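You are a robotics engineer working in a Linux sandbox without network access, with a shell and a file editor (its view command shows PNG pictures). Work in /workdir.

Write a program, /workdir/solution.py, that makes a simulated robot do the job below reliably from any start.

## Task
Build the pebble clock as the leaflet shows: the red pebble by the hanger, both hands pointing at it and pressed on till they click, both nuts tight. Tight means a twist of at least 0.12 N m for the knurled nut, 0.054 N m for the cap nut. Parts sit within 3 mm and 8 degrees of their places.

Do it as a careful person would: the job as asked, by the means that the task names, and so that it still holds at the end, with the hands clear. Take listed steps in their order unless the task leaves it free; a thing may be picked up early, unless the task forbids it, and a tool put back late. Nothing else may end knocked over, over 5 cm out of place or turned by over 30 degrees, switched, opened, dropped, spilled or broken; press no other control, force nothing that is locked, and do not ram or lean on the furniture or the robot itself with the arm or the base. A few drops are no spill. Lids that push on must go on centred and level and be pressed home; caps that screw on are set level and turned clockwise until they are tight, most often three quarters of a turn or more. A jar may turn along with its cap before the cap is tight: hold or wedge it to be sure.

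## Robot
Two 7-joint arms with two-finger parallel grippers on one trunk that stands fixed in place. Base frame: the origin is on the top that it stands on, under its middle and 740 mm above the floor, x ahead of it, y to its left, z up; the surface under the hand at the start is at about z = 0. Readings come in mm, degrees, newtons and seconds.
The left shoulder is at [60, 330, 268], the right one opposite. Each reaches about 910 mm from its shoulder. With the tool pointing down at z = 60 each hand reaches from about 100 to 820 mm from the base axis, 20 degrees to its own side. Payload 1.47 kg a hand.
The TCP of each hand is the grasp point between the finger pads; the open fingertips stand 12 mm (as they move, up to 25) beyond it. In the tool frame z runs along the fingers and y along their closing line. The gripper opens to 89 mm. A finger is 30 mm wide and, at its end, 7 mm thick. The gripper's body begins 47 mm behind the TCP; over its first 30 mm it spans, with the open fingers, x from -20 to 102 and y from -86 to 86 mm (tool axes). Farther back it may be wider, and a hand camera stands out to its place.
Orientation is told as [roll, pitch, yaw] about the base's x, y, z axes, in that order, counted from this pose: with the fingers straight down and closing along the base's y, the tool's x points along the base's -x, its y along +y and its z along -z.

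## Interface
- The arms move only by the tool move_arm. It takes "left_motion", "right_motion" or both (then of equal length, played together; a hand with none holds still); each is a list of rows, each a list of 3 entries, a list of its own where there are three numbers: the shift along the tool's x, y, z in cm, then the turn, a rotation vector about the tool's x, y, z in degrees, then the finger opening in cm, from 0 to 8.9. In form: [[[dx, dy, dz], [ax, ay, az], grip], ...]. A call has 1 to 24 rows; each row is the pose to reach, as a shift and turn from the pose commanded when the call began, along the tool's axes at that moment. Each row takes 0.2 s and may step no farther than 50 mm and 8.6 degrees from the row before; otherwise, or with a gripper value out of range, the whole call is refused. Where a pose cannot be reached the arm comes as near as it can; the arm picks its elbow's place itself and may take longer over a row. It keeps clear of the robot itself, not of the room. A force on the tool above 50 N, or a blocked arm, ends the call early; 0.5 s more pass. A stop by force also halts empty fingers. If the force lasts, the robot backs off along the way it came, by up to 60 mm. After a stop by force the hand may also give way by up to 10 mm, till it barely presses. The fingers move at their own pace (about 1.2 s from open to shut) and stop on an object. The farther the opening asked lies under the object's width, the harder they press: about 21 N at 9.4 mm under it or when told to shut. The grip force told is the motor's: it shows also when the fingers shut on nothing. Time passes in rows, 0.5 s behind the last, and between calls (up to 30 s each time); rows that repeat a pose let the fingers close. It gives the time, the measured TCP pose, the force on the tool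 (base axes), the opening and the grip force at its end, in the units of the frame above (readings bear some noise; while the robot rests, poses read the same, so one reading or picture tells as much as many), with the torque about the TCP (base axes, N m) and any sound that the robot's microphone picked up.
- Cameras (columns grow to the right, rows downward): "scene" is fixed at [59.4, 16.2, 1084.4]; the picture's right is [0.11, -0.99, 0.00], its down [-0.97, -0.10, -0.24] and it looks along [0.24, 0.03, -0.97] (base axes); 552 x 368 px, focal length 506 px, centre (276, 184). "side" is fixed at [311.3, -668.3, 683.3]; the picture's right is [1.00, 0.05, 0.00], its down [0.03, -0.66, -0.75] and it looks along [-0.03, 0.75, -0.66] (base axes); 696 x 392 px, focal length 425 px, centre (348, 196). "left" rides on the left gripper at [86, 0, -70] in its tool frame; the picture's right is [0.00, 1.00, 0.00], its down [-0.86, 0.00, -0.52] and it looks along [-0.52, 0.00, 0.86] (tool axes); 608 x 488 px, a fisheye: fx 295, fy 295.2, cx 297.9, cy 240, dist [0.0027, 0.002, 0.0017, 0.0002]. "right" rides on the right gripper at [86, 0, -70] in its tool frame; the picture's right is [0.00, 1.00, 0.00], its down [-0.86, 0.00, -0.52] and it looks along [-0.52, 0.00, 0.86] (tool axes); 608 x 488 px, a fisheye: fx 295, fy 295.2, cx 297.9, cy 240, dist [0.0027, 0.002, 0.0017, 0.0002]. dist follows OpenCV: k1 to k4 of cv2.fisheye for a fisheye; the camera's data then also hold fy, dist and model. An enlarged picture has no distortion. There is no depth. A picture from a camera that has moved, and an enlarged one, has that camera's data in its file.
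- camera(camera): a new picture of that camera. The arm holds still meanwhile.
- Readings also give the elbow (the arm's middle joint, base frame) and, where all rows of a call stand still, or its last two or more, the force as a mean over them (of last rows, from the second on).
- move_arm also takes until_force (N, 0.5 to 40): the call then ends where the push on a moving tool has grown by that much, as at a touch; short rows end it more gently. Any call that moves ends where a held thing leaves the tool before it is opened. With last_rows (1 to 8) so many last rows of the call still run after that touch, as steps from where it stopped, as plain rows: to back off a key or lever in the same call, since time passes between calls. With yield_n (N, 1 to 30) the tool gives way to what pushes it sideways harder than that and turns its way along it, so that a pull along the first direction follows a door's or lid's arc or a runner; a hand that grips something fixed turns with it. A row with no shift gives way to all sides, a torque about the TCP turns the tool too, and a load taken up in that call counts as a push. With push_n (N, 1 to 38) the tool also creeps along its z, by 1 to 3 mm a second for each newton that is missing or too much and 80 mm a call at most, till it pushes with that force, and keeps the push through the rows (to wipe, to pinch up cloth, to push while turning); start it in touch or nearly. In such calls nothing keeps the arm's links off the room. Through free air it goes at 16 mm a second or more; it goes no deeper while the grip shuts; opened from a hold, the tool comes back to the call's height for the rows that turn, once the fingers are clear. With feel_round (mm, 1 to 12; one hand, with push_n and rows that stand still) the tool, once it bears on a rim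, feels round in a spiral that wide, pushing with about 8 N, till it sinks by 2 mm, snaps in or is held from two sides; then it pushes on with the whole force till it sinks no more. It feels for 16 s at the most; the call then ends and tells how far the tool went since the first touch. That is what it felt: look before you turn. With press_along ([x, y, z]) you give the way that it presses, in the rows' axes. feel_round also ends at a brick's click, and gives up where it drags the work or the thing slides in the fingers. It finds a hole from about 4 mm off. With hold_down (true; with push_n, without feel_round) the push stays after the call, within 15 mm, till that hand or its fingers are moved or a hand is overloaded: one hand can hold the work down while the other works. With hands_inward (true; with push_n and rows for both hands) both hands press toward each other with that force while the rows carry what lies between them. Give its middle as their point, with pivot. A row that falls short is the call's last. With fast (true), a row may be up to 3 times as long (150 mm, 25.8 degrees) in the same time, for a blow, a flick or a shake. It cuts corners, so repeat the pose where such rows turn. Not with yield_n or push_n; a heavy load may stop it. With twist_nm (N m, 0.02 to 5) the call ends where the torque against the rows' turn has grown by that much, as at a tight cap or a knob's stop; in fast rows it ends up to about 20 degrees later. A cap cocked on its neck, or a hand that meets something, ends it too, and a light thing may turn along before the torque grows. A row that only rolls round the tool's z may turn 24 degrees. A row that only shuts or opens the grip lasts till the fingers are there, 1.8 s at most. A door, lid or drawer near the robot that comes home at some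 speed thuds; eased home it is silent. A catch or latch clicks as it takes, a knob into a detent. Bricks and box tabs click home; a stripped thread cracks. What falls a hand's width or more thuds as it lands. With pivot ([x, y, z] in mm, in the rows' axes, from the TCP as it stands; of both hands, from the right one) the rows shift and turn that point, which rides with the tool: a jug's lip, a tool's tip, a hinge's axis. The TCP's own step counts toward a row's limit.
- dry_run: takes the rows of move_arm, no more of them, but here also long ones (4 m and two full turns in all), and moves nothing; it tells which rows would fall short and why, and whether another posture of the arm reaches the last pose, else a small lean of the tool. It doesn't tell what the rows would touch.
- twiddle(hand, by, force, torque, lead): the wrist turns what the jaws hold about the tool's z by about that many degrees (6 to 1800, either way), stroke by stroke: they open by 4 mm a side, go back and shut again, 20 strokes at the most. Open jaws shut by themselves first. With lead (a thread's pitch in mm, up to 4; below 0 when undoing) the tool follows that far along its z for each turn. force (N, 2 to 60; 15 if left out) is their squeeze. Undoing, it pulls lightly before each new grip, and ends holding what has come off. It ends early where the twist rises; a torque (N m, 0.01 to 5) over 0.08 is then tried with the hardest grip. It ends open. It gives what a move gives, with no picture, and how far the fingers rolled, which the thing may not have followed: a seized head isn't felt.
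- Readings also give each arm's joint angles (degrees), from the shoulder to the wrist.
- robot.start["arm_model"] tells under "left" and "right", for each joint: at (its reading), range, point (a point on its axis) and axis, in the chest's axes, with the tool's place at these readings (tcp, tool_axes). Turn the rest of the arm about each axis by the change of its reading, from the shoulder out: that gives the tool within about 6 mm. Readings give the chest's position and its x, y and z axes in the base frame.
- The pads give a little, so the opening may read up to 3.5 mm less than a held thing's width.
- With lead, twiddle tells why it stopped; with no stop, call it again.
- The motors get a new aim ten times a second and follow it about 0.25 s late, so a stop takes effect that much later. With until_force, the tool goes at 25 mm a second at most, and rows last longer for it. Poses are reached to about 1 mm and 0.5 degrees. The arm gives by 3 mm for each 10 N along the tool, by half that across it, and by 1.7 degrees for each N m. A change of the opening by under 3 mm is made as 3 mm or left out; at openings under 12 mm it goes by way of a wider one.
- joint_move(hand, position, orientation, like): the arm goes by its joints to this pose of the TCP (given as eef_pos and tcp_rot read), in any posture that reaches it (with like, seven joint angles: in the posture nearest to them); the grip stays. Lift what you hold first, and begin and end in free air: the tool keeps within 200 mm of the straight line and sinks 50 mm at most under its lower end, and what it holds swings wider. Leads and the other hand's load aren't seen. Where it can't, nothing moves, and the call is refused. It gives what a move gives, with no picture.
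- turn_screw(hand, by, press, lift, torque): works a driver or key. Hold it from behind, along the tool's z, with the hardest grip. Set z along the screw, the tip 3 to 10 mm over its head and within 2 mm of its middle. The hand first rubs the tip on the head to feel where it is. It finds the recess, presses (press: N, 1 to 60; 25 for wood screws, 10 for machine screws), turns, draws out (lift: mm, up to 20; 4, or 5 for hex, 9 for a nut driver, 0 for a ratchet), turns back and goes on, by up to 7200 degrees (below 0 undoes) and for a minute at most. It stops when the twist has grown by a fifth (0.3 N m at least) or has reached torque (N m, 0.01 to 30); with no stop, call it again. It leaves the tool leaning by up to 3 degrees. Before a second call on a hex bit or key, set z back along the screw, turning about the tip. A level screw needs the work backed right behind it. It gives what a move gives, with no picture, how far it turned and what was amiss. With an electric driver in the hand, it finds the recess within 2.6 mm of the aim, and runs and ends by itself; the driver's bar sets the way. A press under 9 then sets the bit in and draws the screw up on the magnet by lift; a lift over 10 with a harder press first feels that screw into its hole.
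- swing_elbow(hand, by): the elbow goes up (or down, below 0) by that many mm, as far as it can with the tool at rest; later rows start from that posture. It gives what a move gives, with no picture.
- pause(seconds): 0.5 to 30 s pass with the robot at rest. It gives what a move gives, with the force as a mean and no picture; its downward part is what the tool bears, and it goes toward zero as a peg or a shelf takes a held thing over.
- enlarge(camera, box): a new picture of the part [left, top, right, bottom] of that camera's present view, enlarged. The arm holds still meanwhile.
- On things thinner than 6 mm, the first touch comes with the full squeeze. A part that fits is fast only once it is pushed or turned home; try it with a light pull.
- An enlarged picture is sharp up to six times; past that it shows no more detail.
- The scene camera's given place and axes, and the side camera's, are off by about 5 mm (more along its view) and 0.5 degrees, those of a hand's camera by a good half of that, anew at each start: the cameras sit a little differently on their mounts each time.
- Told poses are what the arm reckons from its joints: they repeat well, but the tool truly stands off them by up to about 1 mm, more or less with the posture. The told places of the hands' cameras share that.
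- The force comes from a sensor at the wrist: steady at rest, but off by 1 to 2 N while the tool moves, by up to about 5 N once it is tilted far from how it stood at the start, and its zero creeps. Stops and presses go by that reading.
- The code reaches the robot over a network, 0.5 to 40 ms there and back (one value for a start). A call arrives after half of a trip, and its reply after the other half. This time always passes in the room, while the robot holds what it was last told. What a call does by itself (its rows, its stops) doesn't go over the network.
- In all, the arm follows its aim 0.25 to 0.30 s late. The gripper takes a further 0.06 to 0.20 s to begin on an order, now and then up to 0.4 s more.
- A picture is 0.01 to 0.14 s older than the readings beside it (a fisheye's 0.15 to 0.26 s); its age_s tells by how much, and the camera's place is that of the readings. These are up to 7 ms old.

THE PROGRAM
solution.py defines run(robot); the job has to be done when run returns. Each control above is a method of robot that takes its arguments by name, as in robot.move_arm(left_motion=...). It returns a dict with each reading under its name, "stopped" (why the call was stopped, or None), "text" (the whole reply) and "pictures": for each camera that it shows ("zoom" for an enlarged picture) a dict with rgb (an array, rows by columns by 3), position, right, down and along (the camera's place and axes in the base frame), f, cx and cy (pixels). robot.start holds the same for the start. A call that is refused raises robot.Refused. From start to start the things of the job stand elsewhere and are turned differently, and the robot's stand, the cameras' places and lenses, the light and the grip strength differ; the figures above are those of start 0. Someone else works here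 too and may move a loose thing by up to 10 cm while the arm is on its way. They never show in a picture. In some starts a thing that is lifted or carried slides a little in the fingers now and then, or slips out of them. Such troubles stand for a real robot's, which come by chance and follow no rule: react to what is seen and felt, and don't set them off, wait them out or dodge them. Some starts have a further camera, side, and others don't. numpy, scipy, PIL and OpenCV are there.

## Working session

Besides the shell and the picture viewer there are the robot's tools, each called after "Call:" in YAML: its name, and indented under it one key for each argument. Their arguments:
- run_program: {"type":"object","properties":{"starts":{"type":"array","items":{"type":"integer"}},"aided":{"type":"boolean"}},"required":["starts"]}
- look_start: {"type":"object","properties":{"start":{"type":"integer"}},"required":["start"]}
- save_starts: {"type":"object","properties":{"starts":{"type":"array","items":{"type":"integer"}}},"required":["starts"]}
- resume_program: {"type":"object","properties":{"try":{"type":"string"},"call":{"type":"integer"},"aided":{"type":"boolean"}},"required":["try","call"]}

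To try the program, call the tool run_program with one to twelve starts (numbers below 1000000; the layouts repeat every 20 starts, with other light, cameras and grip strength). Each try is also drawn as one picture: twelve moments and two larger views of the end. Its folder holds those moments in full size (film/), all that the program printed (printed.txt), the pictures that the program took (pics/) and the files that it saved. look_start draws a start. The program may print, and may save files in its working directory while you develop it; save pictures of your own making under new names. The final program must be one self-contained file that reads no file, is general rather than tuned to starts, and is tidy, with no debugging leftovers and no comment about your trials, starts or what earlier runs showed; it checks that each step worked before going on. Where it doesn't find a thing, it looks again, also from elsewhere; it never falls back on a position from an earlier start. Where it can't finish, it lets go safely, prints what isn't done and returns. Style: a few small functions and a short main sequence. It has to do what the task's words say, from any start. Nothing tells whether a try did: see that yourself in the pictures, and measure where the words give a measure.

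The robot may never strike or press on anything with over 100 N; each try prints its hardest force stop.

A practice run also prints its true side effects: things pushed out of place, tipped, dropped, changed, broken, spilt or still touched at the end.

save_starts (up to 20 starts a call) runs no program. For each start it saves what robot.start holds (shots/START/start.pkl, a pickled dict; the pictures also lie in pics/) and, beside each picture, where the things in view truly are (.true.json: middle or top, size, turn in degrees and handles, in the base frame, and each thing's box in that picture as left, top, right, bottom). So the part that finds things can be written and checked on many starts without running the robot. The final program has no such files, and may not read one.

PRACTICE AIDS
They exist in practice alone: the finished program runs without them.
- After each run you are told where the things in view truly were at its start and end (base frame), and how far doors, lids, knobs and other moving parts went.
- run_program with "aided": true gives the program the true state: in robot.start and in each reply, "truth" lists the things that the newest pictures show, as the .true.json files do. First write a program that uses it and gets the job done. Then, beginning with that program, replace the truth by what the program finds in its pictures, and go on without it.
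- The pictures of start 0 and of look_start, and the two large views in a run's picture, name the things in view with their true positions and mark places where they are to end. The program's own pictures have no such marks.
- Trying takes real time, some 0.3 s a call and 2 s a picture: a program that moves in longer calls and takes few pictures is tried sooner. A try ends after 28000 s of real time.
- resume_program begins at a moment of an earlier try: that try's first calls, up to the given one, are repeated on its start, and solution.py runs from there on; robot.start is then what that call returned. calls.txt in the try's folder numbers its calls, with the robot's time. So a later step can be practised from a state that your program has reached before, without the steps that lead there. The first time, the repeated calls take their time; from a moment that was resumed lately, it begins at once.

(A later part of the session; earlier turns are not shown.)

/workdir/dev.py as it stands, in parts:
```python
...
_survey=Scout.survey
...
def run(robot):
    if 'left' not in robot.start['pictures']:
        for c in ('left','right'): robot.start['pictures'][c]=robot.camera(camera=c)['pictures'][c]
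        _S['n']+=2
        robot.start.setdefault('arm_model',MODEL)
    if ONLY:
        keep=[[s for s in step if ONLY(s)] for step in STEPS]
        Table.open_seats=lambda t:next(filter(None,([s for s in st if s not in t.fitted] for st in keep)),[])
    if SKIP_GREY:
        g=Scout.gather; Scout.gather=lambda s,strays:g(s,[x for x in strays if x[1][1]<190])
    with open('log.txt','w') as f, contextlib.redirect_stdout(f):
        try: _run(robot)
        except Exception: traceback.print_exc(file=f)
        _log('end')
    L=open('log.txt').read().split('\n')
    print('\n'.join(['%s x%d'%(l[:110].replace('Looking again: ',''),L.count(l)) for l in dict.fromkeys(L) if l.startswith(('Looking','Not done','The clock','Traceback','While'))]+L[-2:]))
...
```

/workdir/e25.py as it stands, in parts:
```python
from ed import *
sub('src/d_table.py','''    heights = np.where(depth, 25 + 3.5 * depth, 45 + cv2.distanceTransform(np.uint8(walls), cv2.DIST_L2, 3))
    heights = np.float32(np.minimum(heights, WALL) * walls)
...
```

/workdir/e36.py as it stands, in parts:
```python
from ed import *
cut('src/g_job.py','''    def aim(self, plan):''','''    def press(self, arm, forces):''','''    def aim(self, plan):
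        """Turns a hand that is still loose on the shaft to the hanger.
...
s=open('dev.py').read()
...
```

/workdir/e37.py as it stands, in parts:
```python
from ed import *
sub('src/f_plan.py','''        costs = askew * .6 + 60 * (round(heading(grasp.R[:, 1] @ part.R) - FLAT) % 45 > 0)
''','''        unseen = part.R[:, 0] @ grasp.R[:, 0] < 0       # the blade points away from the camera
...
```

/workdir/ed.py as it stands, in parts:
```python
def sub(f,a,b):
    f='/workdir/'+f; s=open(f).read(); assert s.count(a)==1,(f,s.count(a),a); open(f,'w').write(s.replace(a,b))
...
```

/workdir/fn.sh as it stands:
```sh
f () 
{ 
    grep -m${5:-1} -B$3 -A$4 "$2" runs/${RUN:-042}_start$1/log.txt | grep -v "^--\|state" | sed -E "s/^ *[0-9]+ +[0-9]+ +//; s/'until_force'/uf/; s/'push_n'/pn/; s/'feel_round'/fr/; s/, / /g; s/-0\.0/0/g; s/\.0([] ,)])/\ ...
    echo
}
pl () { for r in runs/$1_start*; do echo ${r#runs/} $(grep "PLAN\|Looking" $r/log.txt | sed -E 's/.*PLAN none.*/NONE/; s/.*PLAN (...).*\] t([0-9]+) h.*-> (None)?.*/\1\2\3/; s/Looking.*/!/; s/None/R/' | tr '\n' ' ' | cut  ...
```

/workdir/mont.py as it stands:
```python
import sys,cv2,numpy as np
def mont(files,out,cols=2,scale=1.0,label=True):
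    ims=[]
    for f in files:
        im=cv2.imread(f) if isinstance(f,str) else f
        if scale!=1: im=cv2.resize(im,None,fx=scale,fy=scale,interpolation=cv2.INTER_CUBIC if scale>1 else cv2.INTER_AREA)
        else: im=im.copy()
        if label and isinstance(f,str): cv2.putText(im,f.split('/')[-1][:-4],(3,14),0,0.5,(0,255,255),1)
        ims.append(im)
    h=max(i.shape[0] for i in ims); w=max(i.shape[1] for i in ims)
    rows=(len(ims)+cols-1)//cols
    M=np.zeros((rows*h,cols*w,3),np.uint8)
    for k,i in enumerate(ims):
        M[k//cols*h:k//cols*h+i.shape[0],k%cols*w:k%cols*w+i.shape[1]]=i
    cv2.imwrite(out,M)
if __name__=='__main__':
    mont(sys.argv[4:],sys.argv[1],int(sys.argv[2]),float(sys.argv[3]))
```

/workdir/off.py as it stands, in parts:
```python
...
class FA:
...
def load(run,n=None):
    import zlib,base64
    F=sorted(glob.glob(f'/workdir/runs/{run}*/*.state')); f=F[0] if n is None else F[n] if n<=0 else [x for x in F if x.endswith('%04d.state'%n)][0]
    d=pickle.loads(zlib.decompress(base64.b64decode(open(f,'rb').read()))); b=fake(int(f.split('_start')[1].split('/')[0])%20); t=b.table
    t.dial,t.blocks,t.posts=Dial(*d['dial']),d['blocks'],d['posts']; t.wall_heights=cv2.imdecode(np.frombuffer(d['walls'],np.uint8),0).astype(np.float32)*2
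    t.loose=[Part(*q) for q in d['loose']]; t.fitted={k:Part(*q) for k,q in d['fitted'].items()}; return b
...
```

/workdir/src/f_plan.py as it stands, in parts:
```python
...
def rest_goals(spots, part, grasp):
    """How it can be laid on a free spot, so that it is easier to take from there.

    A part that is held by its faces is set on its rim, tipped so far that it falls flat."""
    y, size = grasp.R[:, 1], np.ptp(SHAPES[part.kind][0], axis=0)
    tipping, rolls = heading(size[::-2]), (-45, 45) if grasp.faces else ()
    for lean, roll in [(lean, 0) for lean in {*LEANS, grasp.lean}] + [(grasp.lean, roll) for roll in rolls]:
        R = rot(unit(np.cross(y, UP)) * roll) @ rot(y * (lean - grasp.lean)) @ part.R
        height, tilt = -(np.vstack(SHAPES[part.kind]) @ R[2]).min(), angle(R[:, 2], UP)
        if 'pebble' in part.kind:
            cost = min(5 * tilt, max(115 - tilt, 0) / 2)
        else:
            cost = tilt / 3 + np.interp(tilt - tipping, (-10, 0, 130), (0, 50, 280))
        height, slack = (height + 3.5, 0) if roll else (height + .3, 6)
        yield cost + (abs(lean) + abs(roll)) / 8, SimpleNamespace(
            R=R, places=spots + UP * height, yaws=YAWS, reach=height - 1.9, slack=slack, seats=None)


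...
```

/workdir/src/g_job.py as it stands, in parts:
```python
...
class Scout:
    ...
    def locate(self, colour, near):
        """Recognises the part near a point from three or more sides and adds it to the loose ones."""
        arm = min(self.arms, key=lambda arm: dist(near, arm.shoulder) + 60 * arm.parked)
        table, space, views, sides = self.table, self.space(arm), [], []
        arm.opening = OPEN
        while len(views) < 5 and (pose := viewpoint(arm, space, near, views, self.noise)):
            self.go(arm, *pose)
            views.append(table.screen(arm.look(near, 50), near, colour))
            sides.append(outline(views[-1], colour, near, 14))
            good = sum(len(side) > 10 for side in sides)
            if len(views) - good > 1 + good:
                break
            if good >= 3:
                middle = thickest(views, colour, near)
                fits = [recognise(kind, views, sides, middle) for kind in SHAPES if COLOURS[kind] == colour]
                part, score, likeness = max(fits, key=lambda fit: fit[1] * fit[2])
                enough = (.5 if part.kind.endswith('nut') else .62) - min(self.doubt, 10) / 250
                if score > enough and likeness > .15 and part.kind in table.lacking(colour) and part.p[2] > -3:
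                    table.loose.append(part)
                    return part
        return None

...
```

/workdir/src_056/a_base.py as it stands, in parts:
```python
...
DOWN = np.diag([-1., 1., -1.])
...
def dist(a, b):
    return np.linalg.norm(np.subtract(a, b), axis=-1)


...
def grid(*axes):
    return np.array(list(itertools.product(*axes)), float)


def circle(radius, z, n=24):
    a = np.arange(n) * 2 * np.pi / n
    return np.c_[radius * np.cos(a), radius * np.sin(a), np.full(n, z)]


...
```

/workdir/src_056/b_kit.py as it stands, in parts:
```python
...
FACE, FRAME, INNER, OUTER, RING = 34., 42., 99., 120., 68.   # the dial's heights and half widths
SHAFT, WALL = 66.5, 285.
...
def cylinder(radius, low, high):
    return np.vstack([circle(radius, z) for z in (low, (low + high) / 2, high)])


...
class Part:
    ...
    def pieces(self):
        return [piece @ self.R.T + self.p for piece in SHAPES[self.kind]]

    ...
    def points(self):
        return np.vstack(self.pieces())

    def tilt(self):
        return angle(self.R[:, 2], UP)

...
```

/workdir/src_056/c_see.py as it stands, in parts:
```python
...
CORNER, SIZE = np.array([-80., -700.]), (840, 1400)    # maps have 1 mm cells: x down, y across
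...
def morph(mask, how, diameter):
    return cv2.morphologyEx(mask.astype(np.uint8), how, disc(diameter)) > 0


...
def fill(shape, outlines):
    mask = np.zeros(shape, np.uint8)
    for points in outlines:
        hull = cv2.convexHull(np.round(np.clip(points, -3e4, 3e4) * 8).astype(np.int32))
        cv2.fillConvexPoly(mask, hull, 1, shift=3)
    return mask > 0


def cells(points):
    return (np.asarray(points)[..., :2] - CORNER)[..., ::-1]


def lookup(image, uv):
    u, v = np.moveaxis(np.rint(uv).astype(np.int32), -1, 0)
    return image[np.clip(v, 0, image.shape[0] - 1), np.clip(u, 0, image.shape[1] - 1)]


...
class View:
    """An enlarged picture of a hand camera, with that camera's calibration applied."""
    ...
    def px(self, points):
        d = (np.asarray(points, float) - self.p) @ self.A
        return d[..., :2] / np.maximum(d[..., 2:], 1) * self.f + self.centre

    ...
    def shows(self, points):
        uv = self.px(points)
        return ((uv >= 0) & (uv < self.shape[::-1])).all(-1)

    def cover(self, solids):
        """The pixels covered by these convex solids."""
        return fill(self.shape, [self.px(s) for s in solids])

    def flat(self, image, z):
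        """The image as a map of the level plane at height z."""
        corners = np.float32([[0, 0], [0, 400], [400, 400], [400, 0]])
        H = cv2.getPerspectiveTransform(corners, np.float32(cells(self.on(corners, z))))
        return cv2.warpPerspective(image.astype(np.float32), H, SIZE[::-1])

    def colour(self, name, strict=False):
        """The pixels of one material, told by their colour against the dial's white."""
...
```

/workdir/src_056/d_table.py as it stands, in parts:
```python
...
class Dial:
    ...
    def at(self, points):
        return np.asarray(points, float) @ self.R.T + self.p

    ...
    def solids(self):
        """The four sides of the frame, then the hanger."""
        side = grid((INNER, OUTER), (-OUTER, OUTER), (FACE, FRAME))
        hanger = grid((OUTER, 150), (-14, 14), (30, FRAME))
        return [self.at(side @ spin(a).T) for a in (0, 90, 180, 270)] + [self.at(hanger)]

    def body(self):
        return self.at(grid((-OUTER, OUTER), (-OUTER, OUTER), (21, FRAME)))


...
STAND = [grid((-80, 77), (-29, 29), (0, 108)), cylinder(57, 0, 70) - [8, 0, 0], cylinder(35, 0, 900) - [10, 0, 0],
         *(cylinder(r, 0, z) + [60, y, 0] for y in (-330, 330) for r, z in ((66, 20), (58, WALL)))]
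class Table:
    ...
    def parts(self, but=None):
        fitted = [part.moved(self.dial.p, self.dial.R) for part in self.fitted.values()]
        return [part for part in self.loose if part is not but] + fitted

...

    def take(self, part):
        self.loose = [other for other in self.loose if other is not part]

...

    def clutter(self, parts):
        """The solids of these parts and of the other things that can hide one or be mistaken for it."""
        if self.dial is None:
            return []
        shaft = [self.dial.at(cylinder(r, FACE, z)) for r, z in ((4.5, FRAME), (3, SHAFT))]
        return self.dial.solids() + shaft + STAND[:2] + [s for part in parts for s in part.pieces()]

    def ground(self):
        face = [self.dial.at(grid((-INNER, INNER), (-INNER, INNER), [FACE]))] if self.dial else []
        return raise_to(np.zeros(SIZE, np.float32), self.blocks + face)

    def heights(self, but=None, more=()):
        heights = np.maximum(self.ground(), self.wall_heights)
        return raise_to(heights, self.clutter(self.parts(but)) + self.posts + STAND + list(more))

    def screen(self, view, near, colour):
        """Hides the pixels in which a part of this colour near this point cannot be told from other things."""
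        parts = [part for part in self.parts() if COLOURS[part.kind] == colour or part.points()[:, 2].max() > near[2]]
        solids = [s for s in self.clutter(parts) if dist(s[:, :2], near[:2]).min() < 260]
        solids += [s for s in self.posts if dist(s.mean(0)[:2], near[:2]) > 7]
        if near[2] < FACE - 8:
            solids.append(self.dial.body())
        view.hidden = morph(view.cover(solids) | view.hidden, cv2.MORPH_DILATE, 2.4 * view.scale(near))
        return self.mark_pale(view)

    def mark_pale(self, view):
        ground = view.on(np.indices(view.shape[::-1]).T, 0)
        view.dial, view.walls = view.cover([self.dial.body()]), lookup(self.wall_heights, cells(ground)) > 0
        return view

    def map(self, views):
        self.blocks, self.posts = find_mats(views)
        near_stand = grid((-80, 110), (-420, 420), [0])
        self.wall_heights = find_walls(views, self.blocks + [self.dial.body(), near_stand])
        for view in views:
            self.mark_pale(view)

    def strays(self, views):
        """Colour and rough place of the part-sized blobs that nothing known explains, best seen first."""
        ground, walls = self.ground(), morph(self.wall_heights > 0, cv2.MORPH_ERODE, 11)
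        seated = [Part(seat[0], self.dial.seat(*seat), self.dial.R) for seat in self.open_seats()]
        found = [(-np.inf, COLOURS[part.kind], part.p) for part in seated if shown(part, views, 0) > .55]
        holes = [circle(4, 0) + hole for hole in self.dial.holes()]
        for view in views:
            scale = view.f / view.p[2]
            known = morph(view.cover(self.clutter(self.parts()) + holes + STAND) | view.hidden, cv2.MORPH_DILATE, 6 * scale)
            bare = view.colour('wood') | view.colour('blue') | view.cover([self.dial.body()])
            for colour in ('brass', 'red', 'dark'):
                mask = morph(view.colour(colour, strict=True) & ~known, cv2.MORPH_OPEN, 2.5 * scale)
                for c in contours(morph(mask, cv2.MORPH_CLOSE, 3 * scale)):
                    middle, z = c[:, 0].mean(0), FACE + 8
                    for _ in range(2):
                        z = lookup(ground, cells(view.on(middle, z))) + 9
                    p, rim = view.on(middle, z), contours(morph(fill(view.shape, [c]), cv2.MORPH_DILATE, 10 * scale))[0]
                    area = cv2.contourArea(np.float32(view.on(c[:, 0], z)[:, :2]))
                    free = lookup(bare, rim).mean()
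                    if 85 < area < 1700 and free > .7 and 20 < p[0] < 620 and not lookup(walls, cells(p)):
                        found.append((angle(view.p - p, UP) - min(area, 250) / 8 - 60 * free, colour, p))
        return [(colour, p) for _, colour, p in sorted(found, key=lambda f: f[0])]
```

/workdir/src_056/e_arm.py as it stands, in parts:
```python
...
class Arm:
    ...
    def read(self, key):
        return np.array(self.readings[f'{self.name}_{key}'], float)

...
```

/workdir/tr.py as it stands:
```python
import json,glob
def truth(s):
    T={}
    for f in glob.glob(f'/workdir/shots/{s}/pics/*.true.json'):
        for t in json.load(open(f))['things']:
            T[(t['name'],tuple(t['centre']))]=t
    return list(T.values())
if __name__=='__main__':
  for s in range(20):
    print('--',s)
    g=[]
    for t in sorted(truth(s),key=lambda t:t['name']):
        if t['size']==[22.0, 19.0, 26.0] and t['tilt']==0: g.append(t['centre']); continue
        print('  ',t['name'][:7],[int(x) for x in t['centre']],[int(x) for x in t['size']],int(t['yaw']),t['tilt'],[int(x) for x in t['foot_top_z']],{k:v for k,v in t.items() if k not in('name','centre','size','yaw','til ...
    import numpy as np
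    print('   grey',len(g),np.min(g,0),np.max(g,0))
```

```bash
cd /workdir && cat > t63.py <<'E'
from off import *
import json,zlib,base64,sys
def survey_views(run,n):
    d=glob.glob(f'/workdir/runs/{run}')[0]; st=pickle.loads(zlib.decompress(base64.b64decode(open(sorted(glob.glob(d+'/*.state'))[0],'rb').read())))
    arms=[FA(),FA()]
    for a,x in zip(arms,st['arms']): a.mount,a.bias,a.white=x[:3]
    calls=[l.split() for l in open(d+'/calls.txt')]; k=sum(1 for c in calls if c[-1]=='enlarge' and int(c[0])<=n)
    Z=sorted(glob.glob(d+'/pics/*_zoom.json'),key=lambda s:int(s.split('/')[-1].split('_')[0]))[:k][-8:]
    V=[]
    for k,z in enumerate(Z):
        c=json.load(open(z)); c['rgb']=cv2.imread(z[:-4]+'png')[:,:,::-1]; a=arms[k//4]
        a.solids=lambda:[]; v=View(c,a); v.hidden[-36:]=True; V.append(v)
    return V
def show_at(V,t,p,colour):
    out=[]
    for v in V:
        if not v.shows(p): continue
        t.mark_pale(v); u,w=np.int32(v.px(p)); h=30
        pad=lambda im:cv2.resize(cv2.copyMakeBorder(im,h,h,h,h,0)[w:w+2*h,u:u+2*h],None,fx=3,fy=3,interpolation=0)
        m=v.colour(colour,strict=True); scale=v.f/v.p[2]
        m2=morph(morph(m,cv2.MORPH_OPEN,2.5*scale),cv2.MORPH_CLOSE,3*scale)
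        out.append(np.vstack([pad(v.rgb[...,::-1].astype(np.uint8)),pad(np.dstack([m*255,m2*255,v.walls*120]).astype(np.uint8))]))
    return out
if __name__=='__main__':
    rows=[]
    for run,n,p,col in (('058_start72',512,[502,387,5],'brass'),('058_start72',540,[502,387,5],'brass'),('058_start60',411,[550,347,5],'dark'),('058_start60',456,[550,347,5],'dark')):
        V=survey_views(run,n); b=load(run,-1); t=b.table; t.map(V); rows+=show_at(V,t,np.array(p,float),col)
        print(run,n,[(c,q.round()) for c,q in t.strays(V) if dist(q,p)<60],lookup(t.wall_heights,cells(np.array(p))))
    mont(rows,'/tmp/m.png',7,1)
E
python3 t63.py
```

```text
058_start72 512 [] 0.0
058_start72 540 [] 0.0
058_start60 411 [('dark', array([555., 348.,   9.]))] 0.0
058_start60 456 [('dark', array([556., 348.,   9.])), ('dark', array([553., 348.,   9.]))] 0.0
```

View /tmp/m.png

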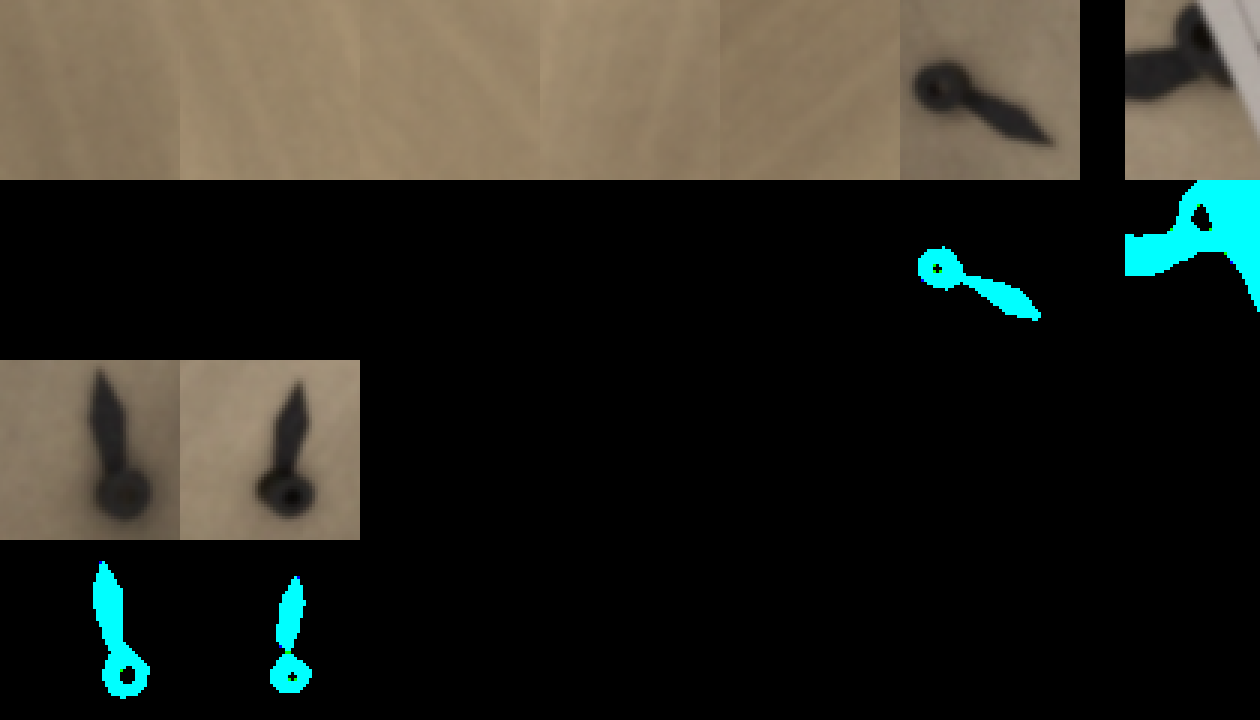

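```bash
cd /workdir && cat > t64.py <<'E'
from t63 import *
for run,n in (('058_start72',512),('058_start72',540),('058_start66',549),('058_start66',577)):
    V=survey_views(run,n); b=load(run,-1); t=b.table; t.map(V)
    print(run,n,[(c,q.round()) for c,q in t.strays(V) if c=='brass'])
E
python3 t64.py; ls runs/058_start72/04[6-8]*; python3 - <<'E'
import cv2,numpy as np,glob
a=cv2.imread(glob.glob('/workdir/runs/058_start72/047*_loc.jpg')[0]); b=cv2.imread(glob.glob('/workdir/runs/058_start72/0477_ins.jpg')[0]); c=cv2.imread('/workdir/runs/058_start66/film.png')[600:,:640]
print(a.shape,b.shape,c.shape)
from mont import mont
mont([a,b,c],'/tmp/m.png',1,1)
E
```

```text
058_start72 512 [('brass', array([457., 344.,   9.])), ('brass', array([456., 345.,   9.]))]
058_start72 540 [('brass', array([457., 345.,   9.])), ('brass', array([457., 343.,   9.])), ('brass', array([456., 345.,   9.]))]
058_start66 549 []
058_start66 577 []
runs/058_start72/0473.state
runs/058_start72/0473_loc.jpg
runs/058_start72/0477_ins.jpg
(608, 1824, 3) (608, 608, 3) (400, 640, 3)
```

View /tmp/m.png

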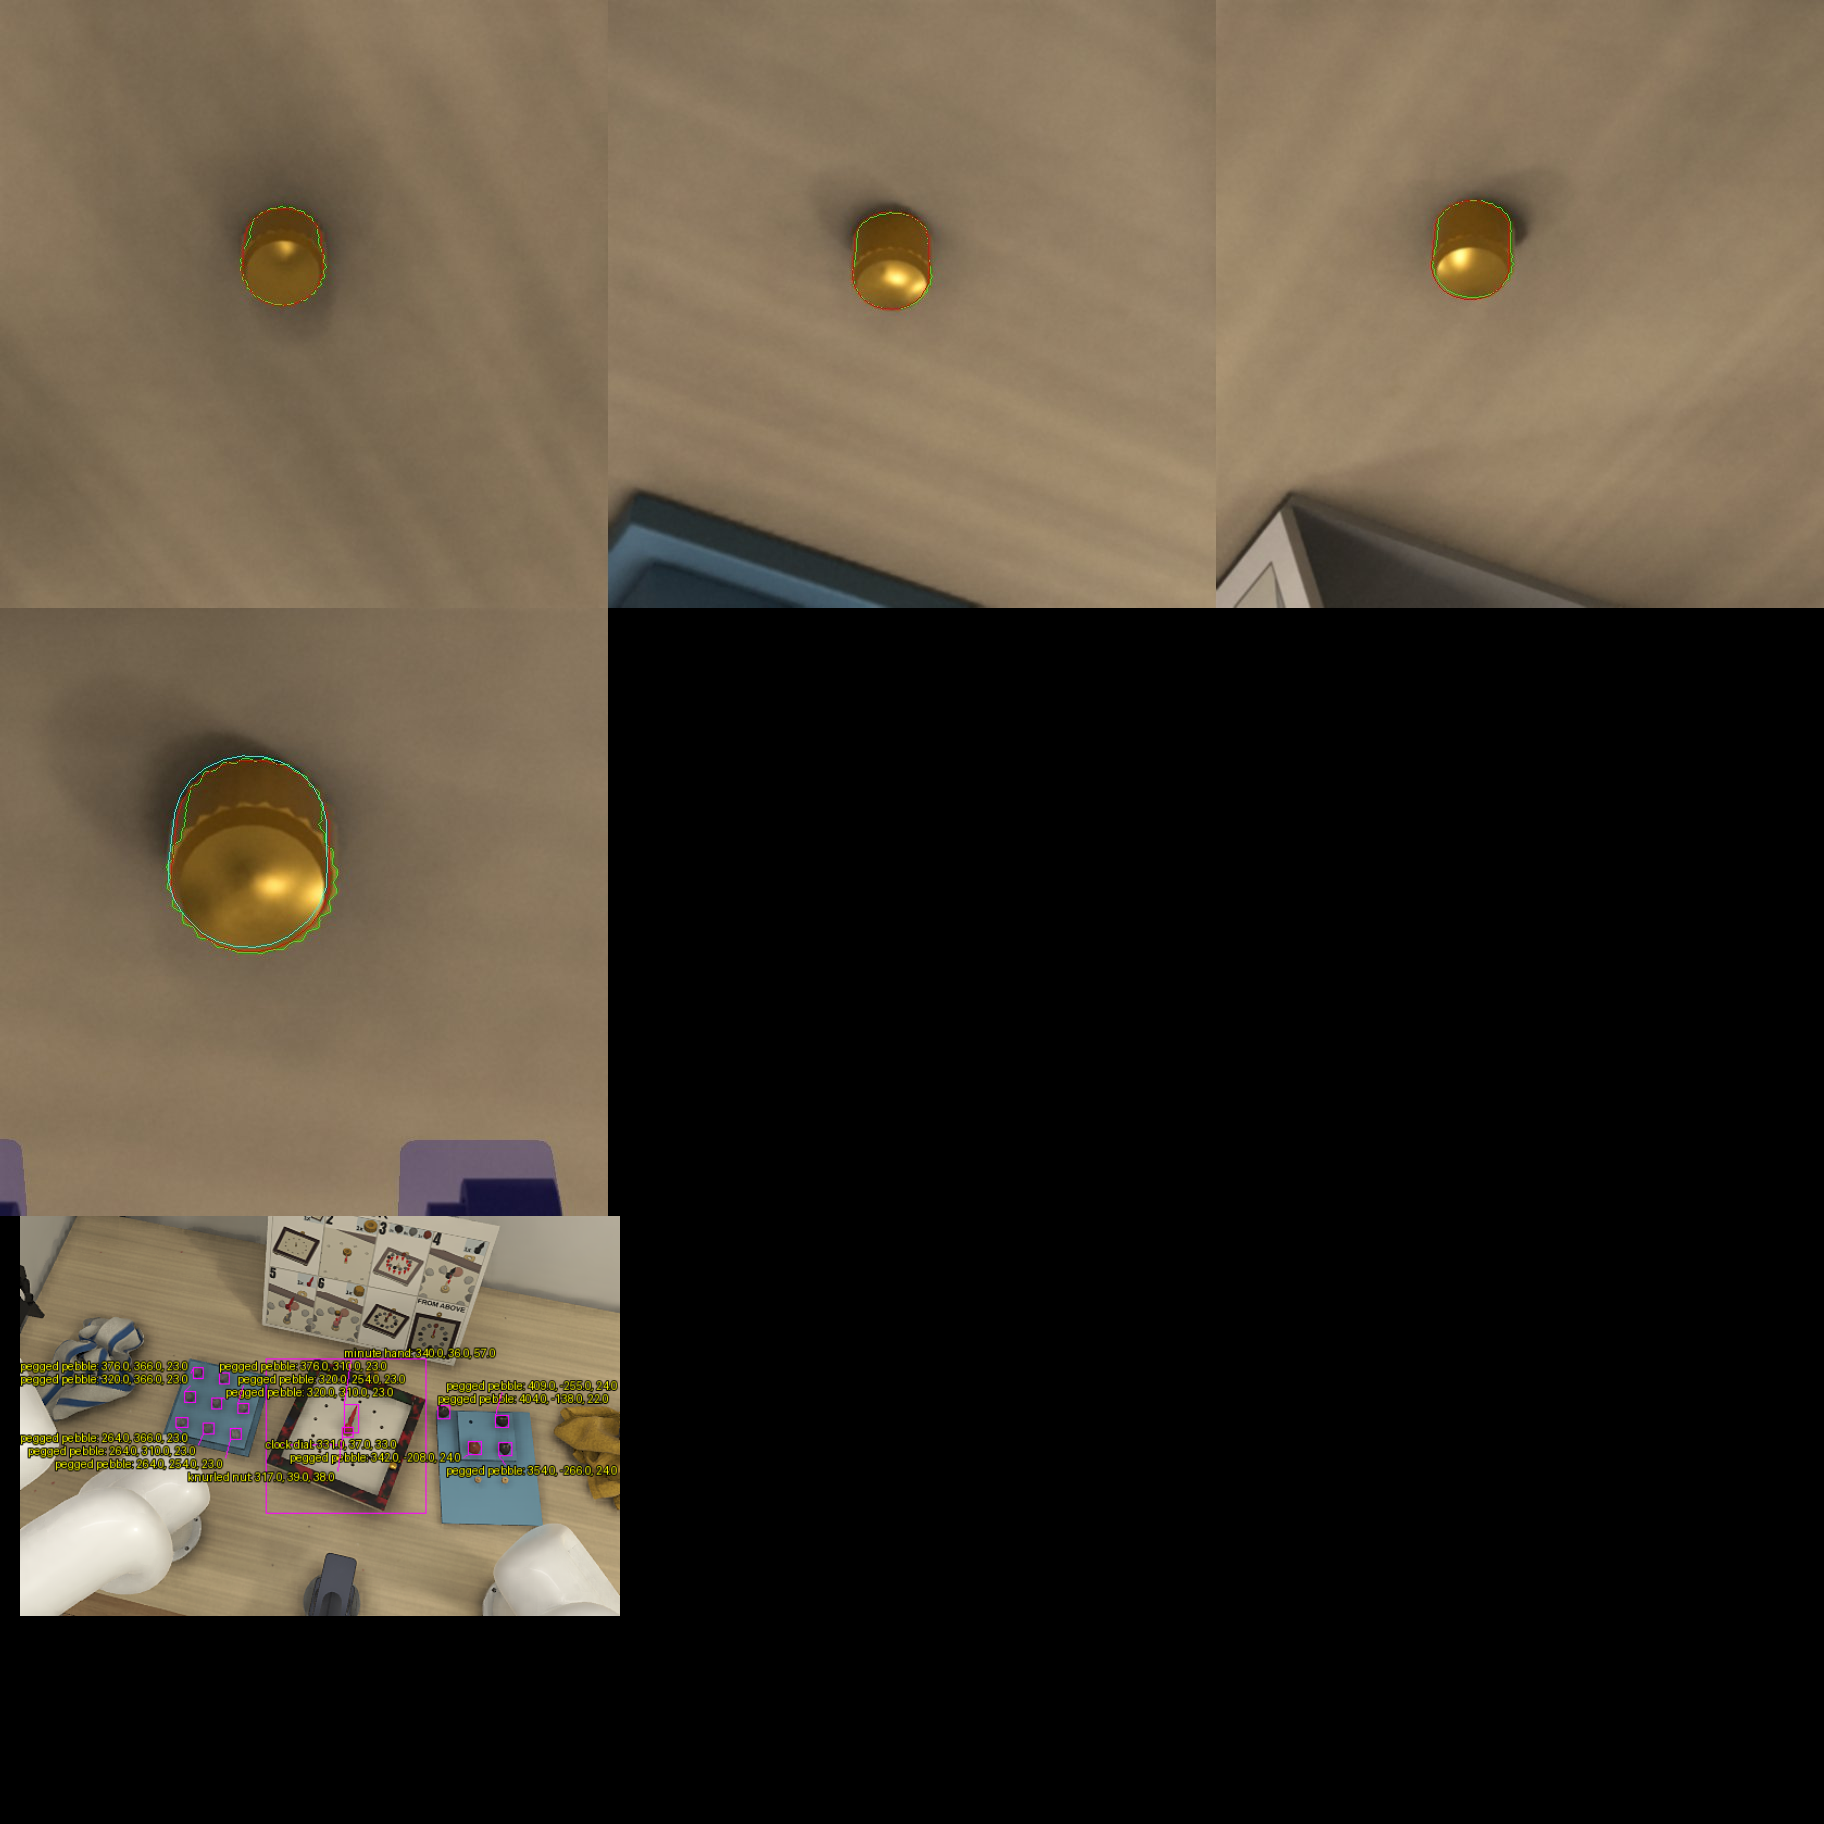

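```bash
cd /workdir && cat > t64.py <<'E'
from t63 import *
rows=[]
for run,n in (('058_start66',549),('058_start66',577)):
    V=survey_views(run,n); b=load(run,-1); t=b.table; t.map(V)
    B=np.sum([v.flat(v.colour('brass'),45) for v in V],0); B[~fill(SIZE,[cells(t.dial.body())])]=0; c=np.int32(cells(t.dial.p)); cv2.circle(B,tuple(map(int,c)),40,0,-1)
    p=np.r_[np.array(np.unravel_index(cv2.blur(B,(9,9)).argmax(),SIZE))+CORNER,45]; print(p,(p-t.dial.p)@t.dial.R)
    rows+=show_at(V,t,p,'brass')
mont(rows,'/tmp/m.png',7,1)
E
python3 t64.py
```

```text
[263. -60.  45.] [ -34.59994167 -105.44067626   45.        ]
[261. -61.  45.] [ -36.40149843 -106.76521137   45.        ]
```

View /tmp/m.png

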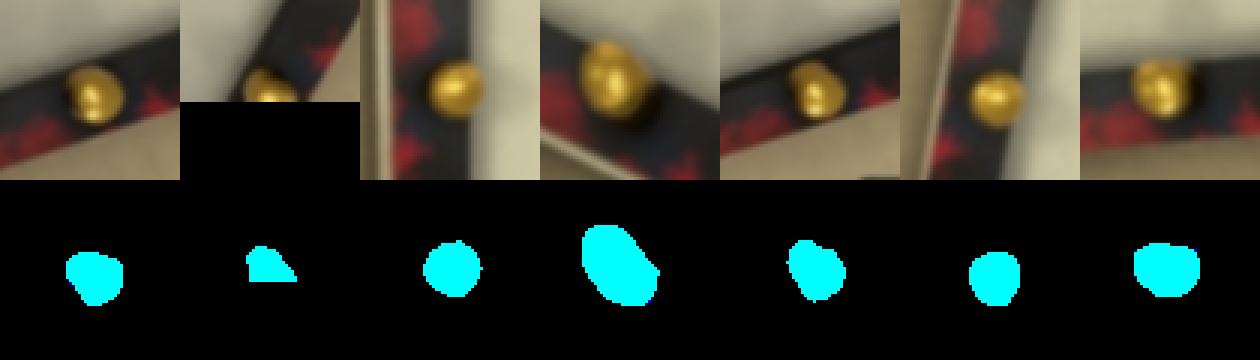

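```bash
cd /workdir && python3 - <<'E'
from ed import *
sub('src/d_table.py','''    def clutter(self, parts):
        """The solids of these parts and of the other things that can hide one or be mistaken for it."""
        if self.dial is None:
            return []
        shaft = [self.dial.at(cylinder(r, FACE, z)) for r, z in ((4.5, FRAME), (3, SHAFT))]
        return self.dial.solids() + shaft + STAND[:2] + [s for part in parts for s in part.pieces()]
''','''    def clutter(self, parts, colour=None):
        """The solids of these parts and of the other things that can hide one of this colour or be mistaken for it."""
        if self.dial is None:
            return []
        frame = self.dial.solids()[-1:] if colour == 'brass' else self.dial.solids()
        shaft = [self.dial.at(cylinder(r, FACE, z)) for r, z in ((4.5, FRAME), (3, SHAFT))]
        return frame + shaft + STAND[:2] + [s for part in parts for s in part.pieces()]
''')
sub('src/d_table.py',"grid((-INNER, INNER), (-INNER, INNER), [FACE])","grid((-OUTER, OUTER), (-OUTER, OUTER), [FACE])")
sub('src/d_table.py',"for s in self.clutter(parts) if dist","for s in self.clutter(parts, colour) if dist")
sub('src/d_table.py','''            known = morph(view.cover(self.clutter(self.parts()) + holes + STAND) | view.hidden, cv2.MORPH_DILATE, 6 * scale)
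            bare = view.colour('wood') | view.colour('blue') | view.cover([self.dial.body()])
            for colour in ('brass', 'red', 'dark'):
''','''            bare = view.colour('wood') | view.colour('blue') | view.cover([self.dial.body()])
            for colour in ('brass', 'red', 'dark'):
                known = view.cover(self.clutter(self.parts(), colour) + holes + STAND) | view.hidden
                known = morph(known, cv2.MORPH_DILATE, 6 * scale)
''')
E
cat > t64.py <<'E'
from t63 import *
import off,importlib
old={}; exec(''.join(open(f).read() for f in sorted(glob.glob('/workdir/src_056/[a-g]_*.py'))),old)
for d in sorted(glob.glob('runs/058_start*')):
  for f in sorted(glob.glob(d+'/*_survey.jpg'))[:4]:
    run,n=d[5:],int(f.split('/')[-1][:4])
    V=survey_views(run,n); b=load(run,0); t=b.table; t.loose=[]; t.map(V)
    o=old['Table'](); o.__dict__.update(t.__dict__)
    A,B=t.strays(V),o.strays(V)
    new=[(c,q.round().tolist()) for c,q in A if not any(c==c2 and dist(q,q2)<3 for c2,q2 in B)]
    gone=[(c,q.round().tolist()) for c,q in B if not any(c==c2 and dist(q,q2)<3 for c2,q2 in A)]
    if new or gone: print(run,n,len(A),len(B),'new',new,'gone',gone)
E
python3 t64.py; . ./fn.sh; export RUN=058 W=200;  f 67 'does not get tight' 34 3 | cut -c1-170 | grep -v "^route"
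```

```text
058_start61 86 17 15 new [('brass', [177.0, 179.0, 43.0]), ('brass', [282.0, -23.0, 43.0])] gone []
058_start63 279 56 56 new [('dark', [330.0, 200.0, 43.0]), ('dark', [282.0, 205.0, 43.0])] gone [('dark', [322.0, 180.0, 9.0]), ('dark', [286.0, 183.0, 9.0])]
058_start63 450 47 47 new [('dark', [290.0, 200.0, 43.0]), ('dark', [360.0, 194.0, 43.0])] gone [('dark', [281.0, 186.0, 9.0]), ('dark', [357.0, 180.0, 9.0])]
058_start64 86 18 14 new [('brass', [388.0, 4.0, 43.0]), ('brass', [392.0, 5.0, 43.0]), ('brass', [316.0, 167.0, 43.0]), ('brass', [318.0, 170.0, 43.0])] gone []
058_start65 85 30 26 new [('brass', [413.0, -11.0, 43.0]), ('brass', [328.0, 148.0, 43.0]), ('brass', [402.0, 1.0, 43.0]), ('brass', [330.0, 142.0, 43.0])] gone []
058_start66 86 28 26 new [('brass', [358.0, 124.0, 43.0]), ('brass', [356.0, 118.0, 43.0])] gone []
058_start66 549 49 46 new [('brass', [263.0, -59.0, 43.0]), ('brass', [264.0, -62.0, 43.0]), ('brass', [259.0, -59.0, 43.0])] gone []
058_start67 87 23 21 new [('brass', [366.0, 59.0, 43.0]), ('brass', [368.0, 59.0, 43.0])] gone []
058_start69 86 30 28 new [('brass', [353.0, 128.0, 43.0]), ('brass', [357.0, 120.0, 43.0])] gone []
058_start69 534 66 67 new [] gone [('dark', [391.0, -84.0, 9.0])]
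058_start72 86 38 34 new [('brass', [374.0, -30.0, 43.0]), ('brass', [388.0, -32.0, 43.0]), ('brass', [316.0, 132.0, 43.0]), ('brass', [325.0, 121.0, 43.0])] gone []
058_start72 299 57 57 new [('dark', [299.0, 180.0, 43.0])] gone [('dark', [304.0, 156.0, 9.0])]
058_start78 86 41 36 new [('brass', [409.0, -59.0, 43.0]), ('brass', [394.0, -54.0, 43.0]), ('brass', [404.0, -65.0, 43.0]), ('brass', [328.0, 107.0, 43.0]), ('brass', [331.0, 102.0, 43.0])] gone []
PLAN cap nu [224.4 -250 15.8] t0 h137 r yaw -177 lean -20 roll 0 off 10.7 depth 4.3 w 13.8 hold 4.2 -> None [526 -441 27] yaw -147 tip 0 t20 short 0 cost [inf 39.8] 9.0s
inspect #572 cap nu [224.4 -250 15.8] t0 h137 n 57 sc 0.67 fill 0.95 OK ('d' [0 -0.1 0] [0 0 1]) | true none
#577 r 3 {uf: 4} [220.8 -251.6 39.1] [0 -20 -177] F [-0.1 1.2 1] g22.8/0 
#578 r 1 {} [221.1 -250.7 39.1] [0 -20 -177] F [-0.1 1.4 0.7] g14.8/27 
#579 r 3 {uf: 6} [220.9 -250.7 102.5] [0 -20 -177] F [-0.5 1.7 0.9] g14.8/28 
#582 r 2 {uf: 3} [526.3 -440.7 28.8] [0 0 -147] F [0.1 0.2 0.9] g14.8/27  STOP2 touch
#583 r 1 {} [526.3 -440.7 28.7] [0 0 -147] F [-0.2 0 0.7] g22.8/0 
locate brass [536 -435 7] 3 r [('knu' 0 0.37) ('cap' 0.7 0.71)] -> cap nu [537.9 -433 7.3] t0 h91 | true none 12s
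PLAN cap nu [537.9 -433 7.3] t0 h91 r yaw -70 lean 0 roll 0 off 0 depth 1.2 w 13.8 hold 1.4 -> [0 0] [279 -20 90] yaw -55 tip 0 t0 short 0 cost [31.2] 4.2s
inspect #599 cap nu [537.9 -433 7.3] t0 h91 n 55 sc 0.63 fill 0.98 OK ('d' [0.4 0.1 0.1] [0 0 -2]) | true none
#601 r 3 {uf: 4} [537.6 -432.7 31] [0 0 -70] F [-0.1 0.6 -0.1] g22.8/0 
#602 r 1 {} [537.6 -432.7 30.9] [0 0 -70] F [-0.1 0.6 0] g14.0/26 
#603 r 3 {uf: 6} [537.9 -432.8 102.7] [0 0 -70] F [0.3 0.5 -0.2] g14.0/27 
dial [278.5 -20.4 0] 80.4 ('true' [278.5 -20.3] 80)
inspect #608 cap nu [278.8 -20.6 90.9] t1 h104 n 24 sc 0.79 fill 0.90 OK ('d' [-0.2 -0.2 0] [0 0 0]) | true none
#613 r 8 {uf: 2} [283.2 -17.5 97] [0 0 -55] F [0.5 0.8 0.1] g14.0/27  STOP3 touch
gauge [-0.9 1.3 2.1]
#615 r 2 {uf: 4} [277.3 -18.4 100] [0 0 -55] F [0 0.8 0] g14.0/27 
#617 r 8 {uf: 2.5} [277.5 -18.1 97.7] [0 0 -55] F [-0.2 0.2 0.7] g14.0/27  STOP5 touch
#618 r 5 {pn: 4} [277.9 -17.7 97.6] [0 0 -55] F [-0.9 -0.4 4.8] g14.0/27 
#619 r 0 {'by': 540} [278.1 -17 94.4] [0 0 -104] F [0.1 0.3 0.2] g0.0/23  fingers rolled: 230 strokes: 2 stopped: the grip shut on nothing
#624 r 0 {'by': 540} [278.7 -18.5 93.3] [0 0 -104] F [0 0.2 -0.1] g0.0/22  fingers rolled: 0 strokes: 0 stopped: the jaws are shut and hold nothing
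#627 r 0 {'by': 540} [277.8 -17.6 93.2] [0 0 -104] F [0 0.5 0] g0.0/23  fingers rolled: 0 strokes: 0 stopped: the jaws are shut and hold nothing
#629 r 0 {'by': 540} [277.8 -17.5 93.2] [0 0 -104] F [-0.4 0.8 0.2] g0.0/23  fingers rolled: 0 strokes: 0 stopped: the jaws are shut and hold nothing
#632 r 0 {'by': 540} [278.1 -17.9 92.8] [0 0 -104] F [0.2 0.3 0.2] g0.0/23  fingers rolled: 0 strokes: 0 stopped: the jaws are shut and hold nothing
#637 r 0 {'by': 540} [277.9 -18 92.9] [0 0 -104] F [0.1 0.4 0.3] g0.0/23  fingers rolled: 0 strokes: 0 stopped: the jaws are shut and hold nothing
#640 r 0 {'by': 540} [278 -17.9 92.7] [0 0 -104] F [0.2 0.8 0.3] g0.0/22  fingers rolled: 0 strokes: 0 stopped: the jaws are shut and hold nothing
#645 r 0 {'by': 540} [278 -17.1 93.5] [0 0 -104] F [0.7 0.9 0.2] g0.0/23  fingers rolled: 0 strokes: 0 stopped: the jaws are shut and hold nothing
#647 r 0 {'by': 540} [277.7 -17.9 92.6] [0 0 -104] F [0.2 0.7 0] g0.0/23  fingers rolled: 0 strokes: 0 stopped: the jaws are shut and hold nothing
#649 r 0 {'by': 540} [277.8 -17.8 93.4] [0 0 -104] F [0.1 0.9 0.1] g0.0/23  fingers rolled: 0 strokes: 0 stopped: the jaws are shut and hold nothing
Looking again: the cap nut does not get tight
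strays 40 loose 4 fitted 3
locate brass [268 10 43] 3 r [('knu' 0.52 0.36) ('cap' 0.72 0.69)] -> cap nu [269.4 10.9 38.6] t0 h99 | true d[-11.6 16.9 5.6] t0 y-10 13s
```

```bash
cd /workdir && . ./fn.sh; export RUN=058 W=180;  f 78 'does not get tight' 29 2 | grep -v "^route\|hold nothing"; grep -h -A3 "PLAN cap" runs/05[568]_start*/log.txt >/dev/null; for d in runs/056_start* runs/058_start*; do awk -v d=${d#runs/} '/PLAN cap/&&!/None/{split($0,a,"["); p=substr(a[2],1,22); on=1} on&&/inspect/{i=$0; sub(/.*sc /,"",i); sub(/\| true.*/,"",i)} on&&/gauge/{g=$0; sub(/.*gauge/,"",g)} on&&/.by.: 540/{s=$0; sub(/.*fingers rolled/,"",s); print d,p,g,substr(s,1,60); on=0}' $d/log.txt; done
```

```text
#573 r 1 {} [291.3 -287.7 38.6] [0 -35 -95] F [-0.4 -0.6 0.2] g14.0/27 
#574 r 3 {uf: 6} [291.3 -287.3 103.7] [0 -35 -95] F [-0.4 -0.3 0] g14.0/27 
#577 r 2 {uf: 3} [551 -419.9 31.5] [0 -28 -110] F [-0.5 -0.3 0.4] g14.0/27 
#578 r 1 {} [550.9 -419.8 31.5] [0 -28 -110] F [-0.6 -0.2 0.3] g23.2/0 
locate brass [550 -420 7] 3 r [('knu' 0 0.35) ('cap' 0.69 0.72)] -> cap nu [550.2 -420.7 7.7] t0 h-60 | true none 15s
PLAN cap nu [550.2 -420.7 7.7] t0 h-60 r yaw -207 lean 0 roll -0 off 0 depth 1.2 w 13.8 hold 1.4 -> [0 0] [303 16 90] yaw -192 tip 0 t0 short 0 cost [29.9] 3.7s
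inspect #595 cap nu [550.2 -420.7 7.7] t0 h-60 n 55 sc 0.64 fill 0.98 OK ('d' [-0.2 0.6 0.1] [0 0 1]) | true none
#600 r 3 {uf: 4} [549.5 -420.6 31.1] [0 0 153] F [-0.4 -0.2 0.1] g23.2/0 
#601 r 1 {} [549.5 -420.6 31.1] [0 0 153] F [-0.4 -0.2 0.4] g14.3/26 
#602 r 3 {uf: 6} [550 -420.5 102.3] [0 0 153] F [-0.3 -0.2 -0.2] g14.3/25 
dial [302.3 15.9 0] 0.1 ('true' [302.5 14] 0)
inspect #607 cap nu [303.8 15.5 91.1] t0 h-44 n 28 sc 0.69 fill 0.89 OK ('d' [0.9 -0.2 0] [0 0 0]) | true none
#612 r 7 {uf: 2} [300 11 97.1] [0 0 168] F [-0.5 -0.5 0.3] g14.3/25  STOP3 touch
gauge [1.8 -0.4 2.5]
#614 r 2 {uf: 4} [303.5 15.8 100.1] [0 0 168] F [-0.4 -0.3 -0.3] g14.3/25 
#619 r 8 {uf: 2.5} [302.7 15.5 97.3] [0 0 168] F [-0.3 0 0.4] g14.3/26  STOP5 touch
#620 r 5 {pn: 4} [303 15.9 97.2] [0 0 168] F [-0.9 -0.9 4.4] g14.3/25 
#621 r 0 {'by': 540} [302.5 16.2 94] [0 0 -72] F [-0.3 -0.1 0.1] g0.0/23  fingers rolled: 60 strokes: 1 stopped: the grip shut on nothing
Looking again: the cap nut does not get tight
strays 40 loose 4 fitted 3
locate dark [352 168 9] 2 l [] -> None  10s

056_start60 530.8, -282.0, 4.5] t0  [-0.3, 0.2, -0.4] : 540.0 strokes: 4
056_start61 534.4, -420.3, 4.5] t0  [-0.1, 0.4, -0.5] : 540.0 strokes: 4
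056_start63 490.3, -299.9, 4.4] t0  [0.1, -0.2, -0.2] : 540.0 strokes: 4
056_start64 290.9, 10.1, 38.6] t0   [0.0, -0.0, 0.0] : 540.0 strokes: 4
056_start65 549.3, -360.7, 5.1] t0  [0.3, 0.2, 0.5] : 540.0 strokes: 5
056_start66 286.8, -34.9, 38.5] t0  [-0.0, 0.0, 0.1] : 540.0 strokes: 4
056_start67 546.2, -320.1, 4.9] t0  [0.2, 0.0, 0.2] : 540.0 strokes: 5
056_start72 311.1, -179.5, 12.3] t  [-0.2, 0.0, -0.2] : 540.0 strokes: 5
056_start73 535.4, -275.9, 4.5] t0  [0.0, -0.0, 0.0] : 540.0 strokes: 5
056_start78 548.8, -413.4, 4.5] t0  [-0.2, 0.2, -0.4] : 540.0 strokes: 4
058_start61 224.4, 55.3, 38.8] t0   [0.1, -0.0, 0.2] : 540.0 strokes: 4
058_start63 536.5, -315.7, 4.7] t0  [0.0, -0.1, 0.1] : 540.0 strokes: 4
058_start64 455.9, 349.2, 4.1] t0   [-0.2, -0.5, -0.7] : 540.0 strokes: 4
058_start65 294.6, -86.8, 4.7] t0   [-0.1, 0.2, -0.3] : 540.0 strokes: 4
058_start67 537.9, -433.0, 7.3] t0  [-0.9, 1.3, 2.1] : 230.0 strokes: 2 stopped: the grip shut on nothing
058_start67 506.3, -298.9, 4.7] t0  [0.2, -0.2, 0.4] : 540.0 strokes: 4
058_start69 533.7, -298.6, 4.2] t0  [-0.2, 0.3, -0.5] : 540.0 strokes: 4
058_start78 550.2, -420.7, 7.7] t0  [1.8, -0.4, 2.5] : 60.0 strokes: 1 stopped: the grip shut on nothing
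058_start78 335.8, -13.4, 38.5] t0  [-0.1, 0.1, -0.2] : 540.0 strokes: 4
```

```bash
cd /workdir && grep -h "locate brass" runs/04[0-9]_start*/log.txt runs/05[0-9]_start*/log.txt 2>/dev/null | grep -o "\-> cap nu \[[^]]*\] t[0-9]*" | sed 's/[][,]//g' | awk '$7=="t0"{printf "%.0f\n",$6*2}' | sort -n | uniq -c | awk '{printf "z%.1f:%d ",$2/2,$1}'; echo
python3 - <<'E'
from ed import *
sub('src/f_plan.py',"np.interp(tilt - tipping, (-10, 0, 130), (0, 50, 280))","np.interp(tilt, (tipping - 10, tipping, 170 - tipping, 180 - tipping), (0, 50, 90, 175))")
sub('src/d_table.py','''    def take(self, part):
''','''    def add(self, part):
        """Notes a loose part. A cap nut that seems to float by the height of its dome stands on that dome."""
        floats = part.points()[:, 2].min() - lookup(self.heights(), cells(part.p))
        if part.kind == 'cap nut' and part.tilt() < 14 and 1.8 < floats < 4.5:
            part.R = part.R @ DOWN
        self.loose.append(part)

    def take(self, part):
''')
sub('src/g_job.py','''                    table.loose.append(part)
                    return part
''','''                    table.add(part)
                    return part
''')
s=open('dev.py').read(); s=s.replace("[x for x in strays if x[1][1]<190]","[x for x in strays if x[0]!='dark' or all(dist(x[1][:2],q.mean(0)[:2])>100 for q in s.table.blocks if np.ptp(q[:,0])<200 and q.mean(0)[1]>150)]"); open('dev.py','w').write(s)
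E
grep -n "state\|PLAN cap" runs/058_start78/log.txt | cut -c1-100 | tail -9; grep -n "state\|PLAN cap" runs/058_start67/log.txt | cut -c1-100 | tail -12
```

```text
z4.0:3 z4.5:23 z5.0:4 z7.5:2 z12.0:5 z12.5:46 z13.0:15 z15.0:1 z15.5:2 z16.0:1 z18.0:4 z18.5:24 z19.0:7 z38.5:5 z39.0:1 
93: 842   849 state 457
120: 901   914 state 500
121: 908   914 PLAN cap nu [300.6, -334.6, 12.2] t0 h-0 r yaw -256 lean 0 roll -0 off -0.0 depth 1.2
132: 986  1013 state 563
133: 992  1013 PLAN cap nu [292.3, -291.8, 15.3] t0 h168 r yaw -95 lean -35 roll 0 off 10.7 depth 3.
141:1031  1065 state 591
142:1035  1065 PLAN cap nu [550.2, -420.7, 7.7] t0 h-60 r yaw -207 lean 0 roll -0 off 0.0 depth 1.2 
172:1209  1298 state 735
173:1212  1298 PLAN cap nu [335.8, -13.4, 38.5] t0 h-29 r yaw -244 lean 0 roll 0 off 0.0 depth 1.2 w
133: 845   879 state 470
134: 849   879 PLAN cap nu [224.2, -249.8, 15.7] t0 h117 r yaw -196 lean -28 roll 0 off 10.7 depth 4
141: 932   964 state 526
142: 940   964 PLAN cap nu [224.2, -250.2, 15.1] t0 h174 r yaw -202 lean -28 roll -0 off 10.7 depth 
147:1003  1036 state 568
148:1012  1036 PLAN cap nu [224.4, -250.0, 15.8] t0 h137 r yaw -177 lean -20 roll 0 off 10.7 depth 4
157:1046  1089 state 595
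158:1050  1089 PLAN cap nu [537.9, -433.0, 7.3] t0 h91 r yaw -70 lean 0 roll 0 off 0.0 depth 1.2 w 1
184:1162  1257 state 691
185:1166  1257 PLAN cap nu [269.4, 10.9, 38.6] t0 h99 r yaw -15 lean 0 roll -0 off -12.5 depth 2.0 w
195:1201  1307 state 719
196:1205  1307 PLAN cap nu [506.3, -298.9, 4.7] t0 h-42 r yaw -250 lean 0 roll 0 off -0.0 depth 1.2 
```

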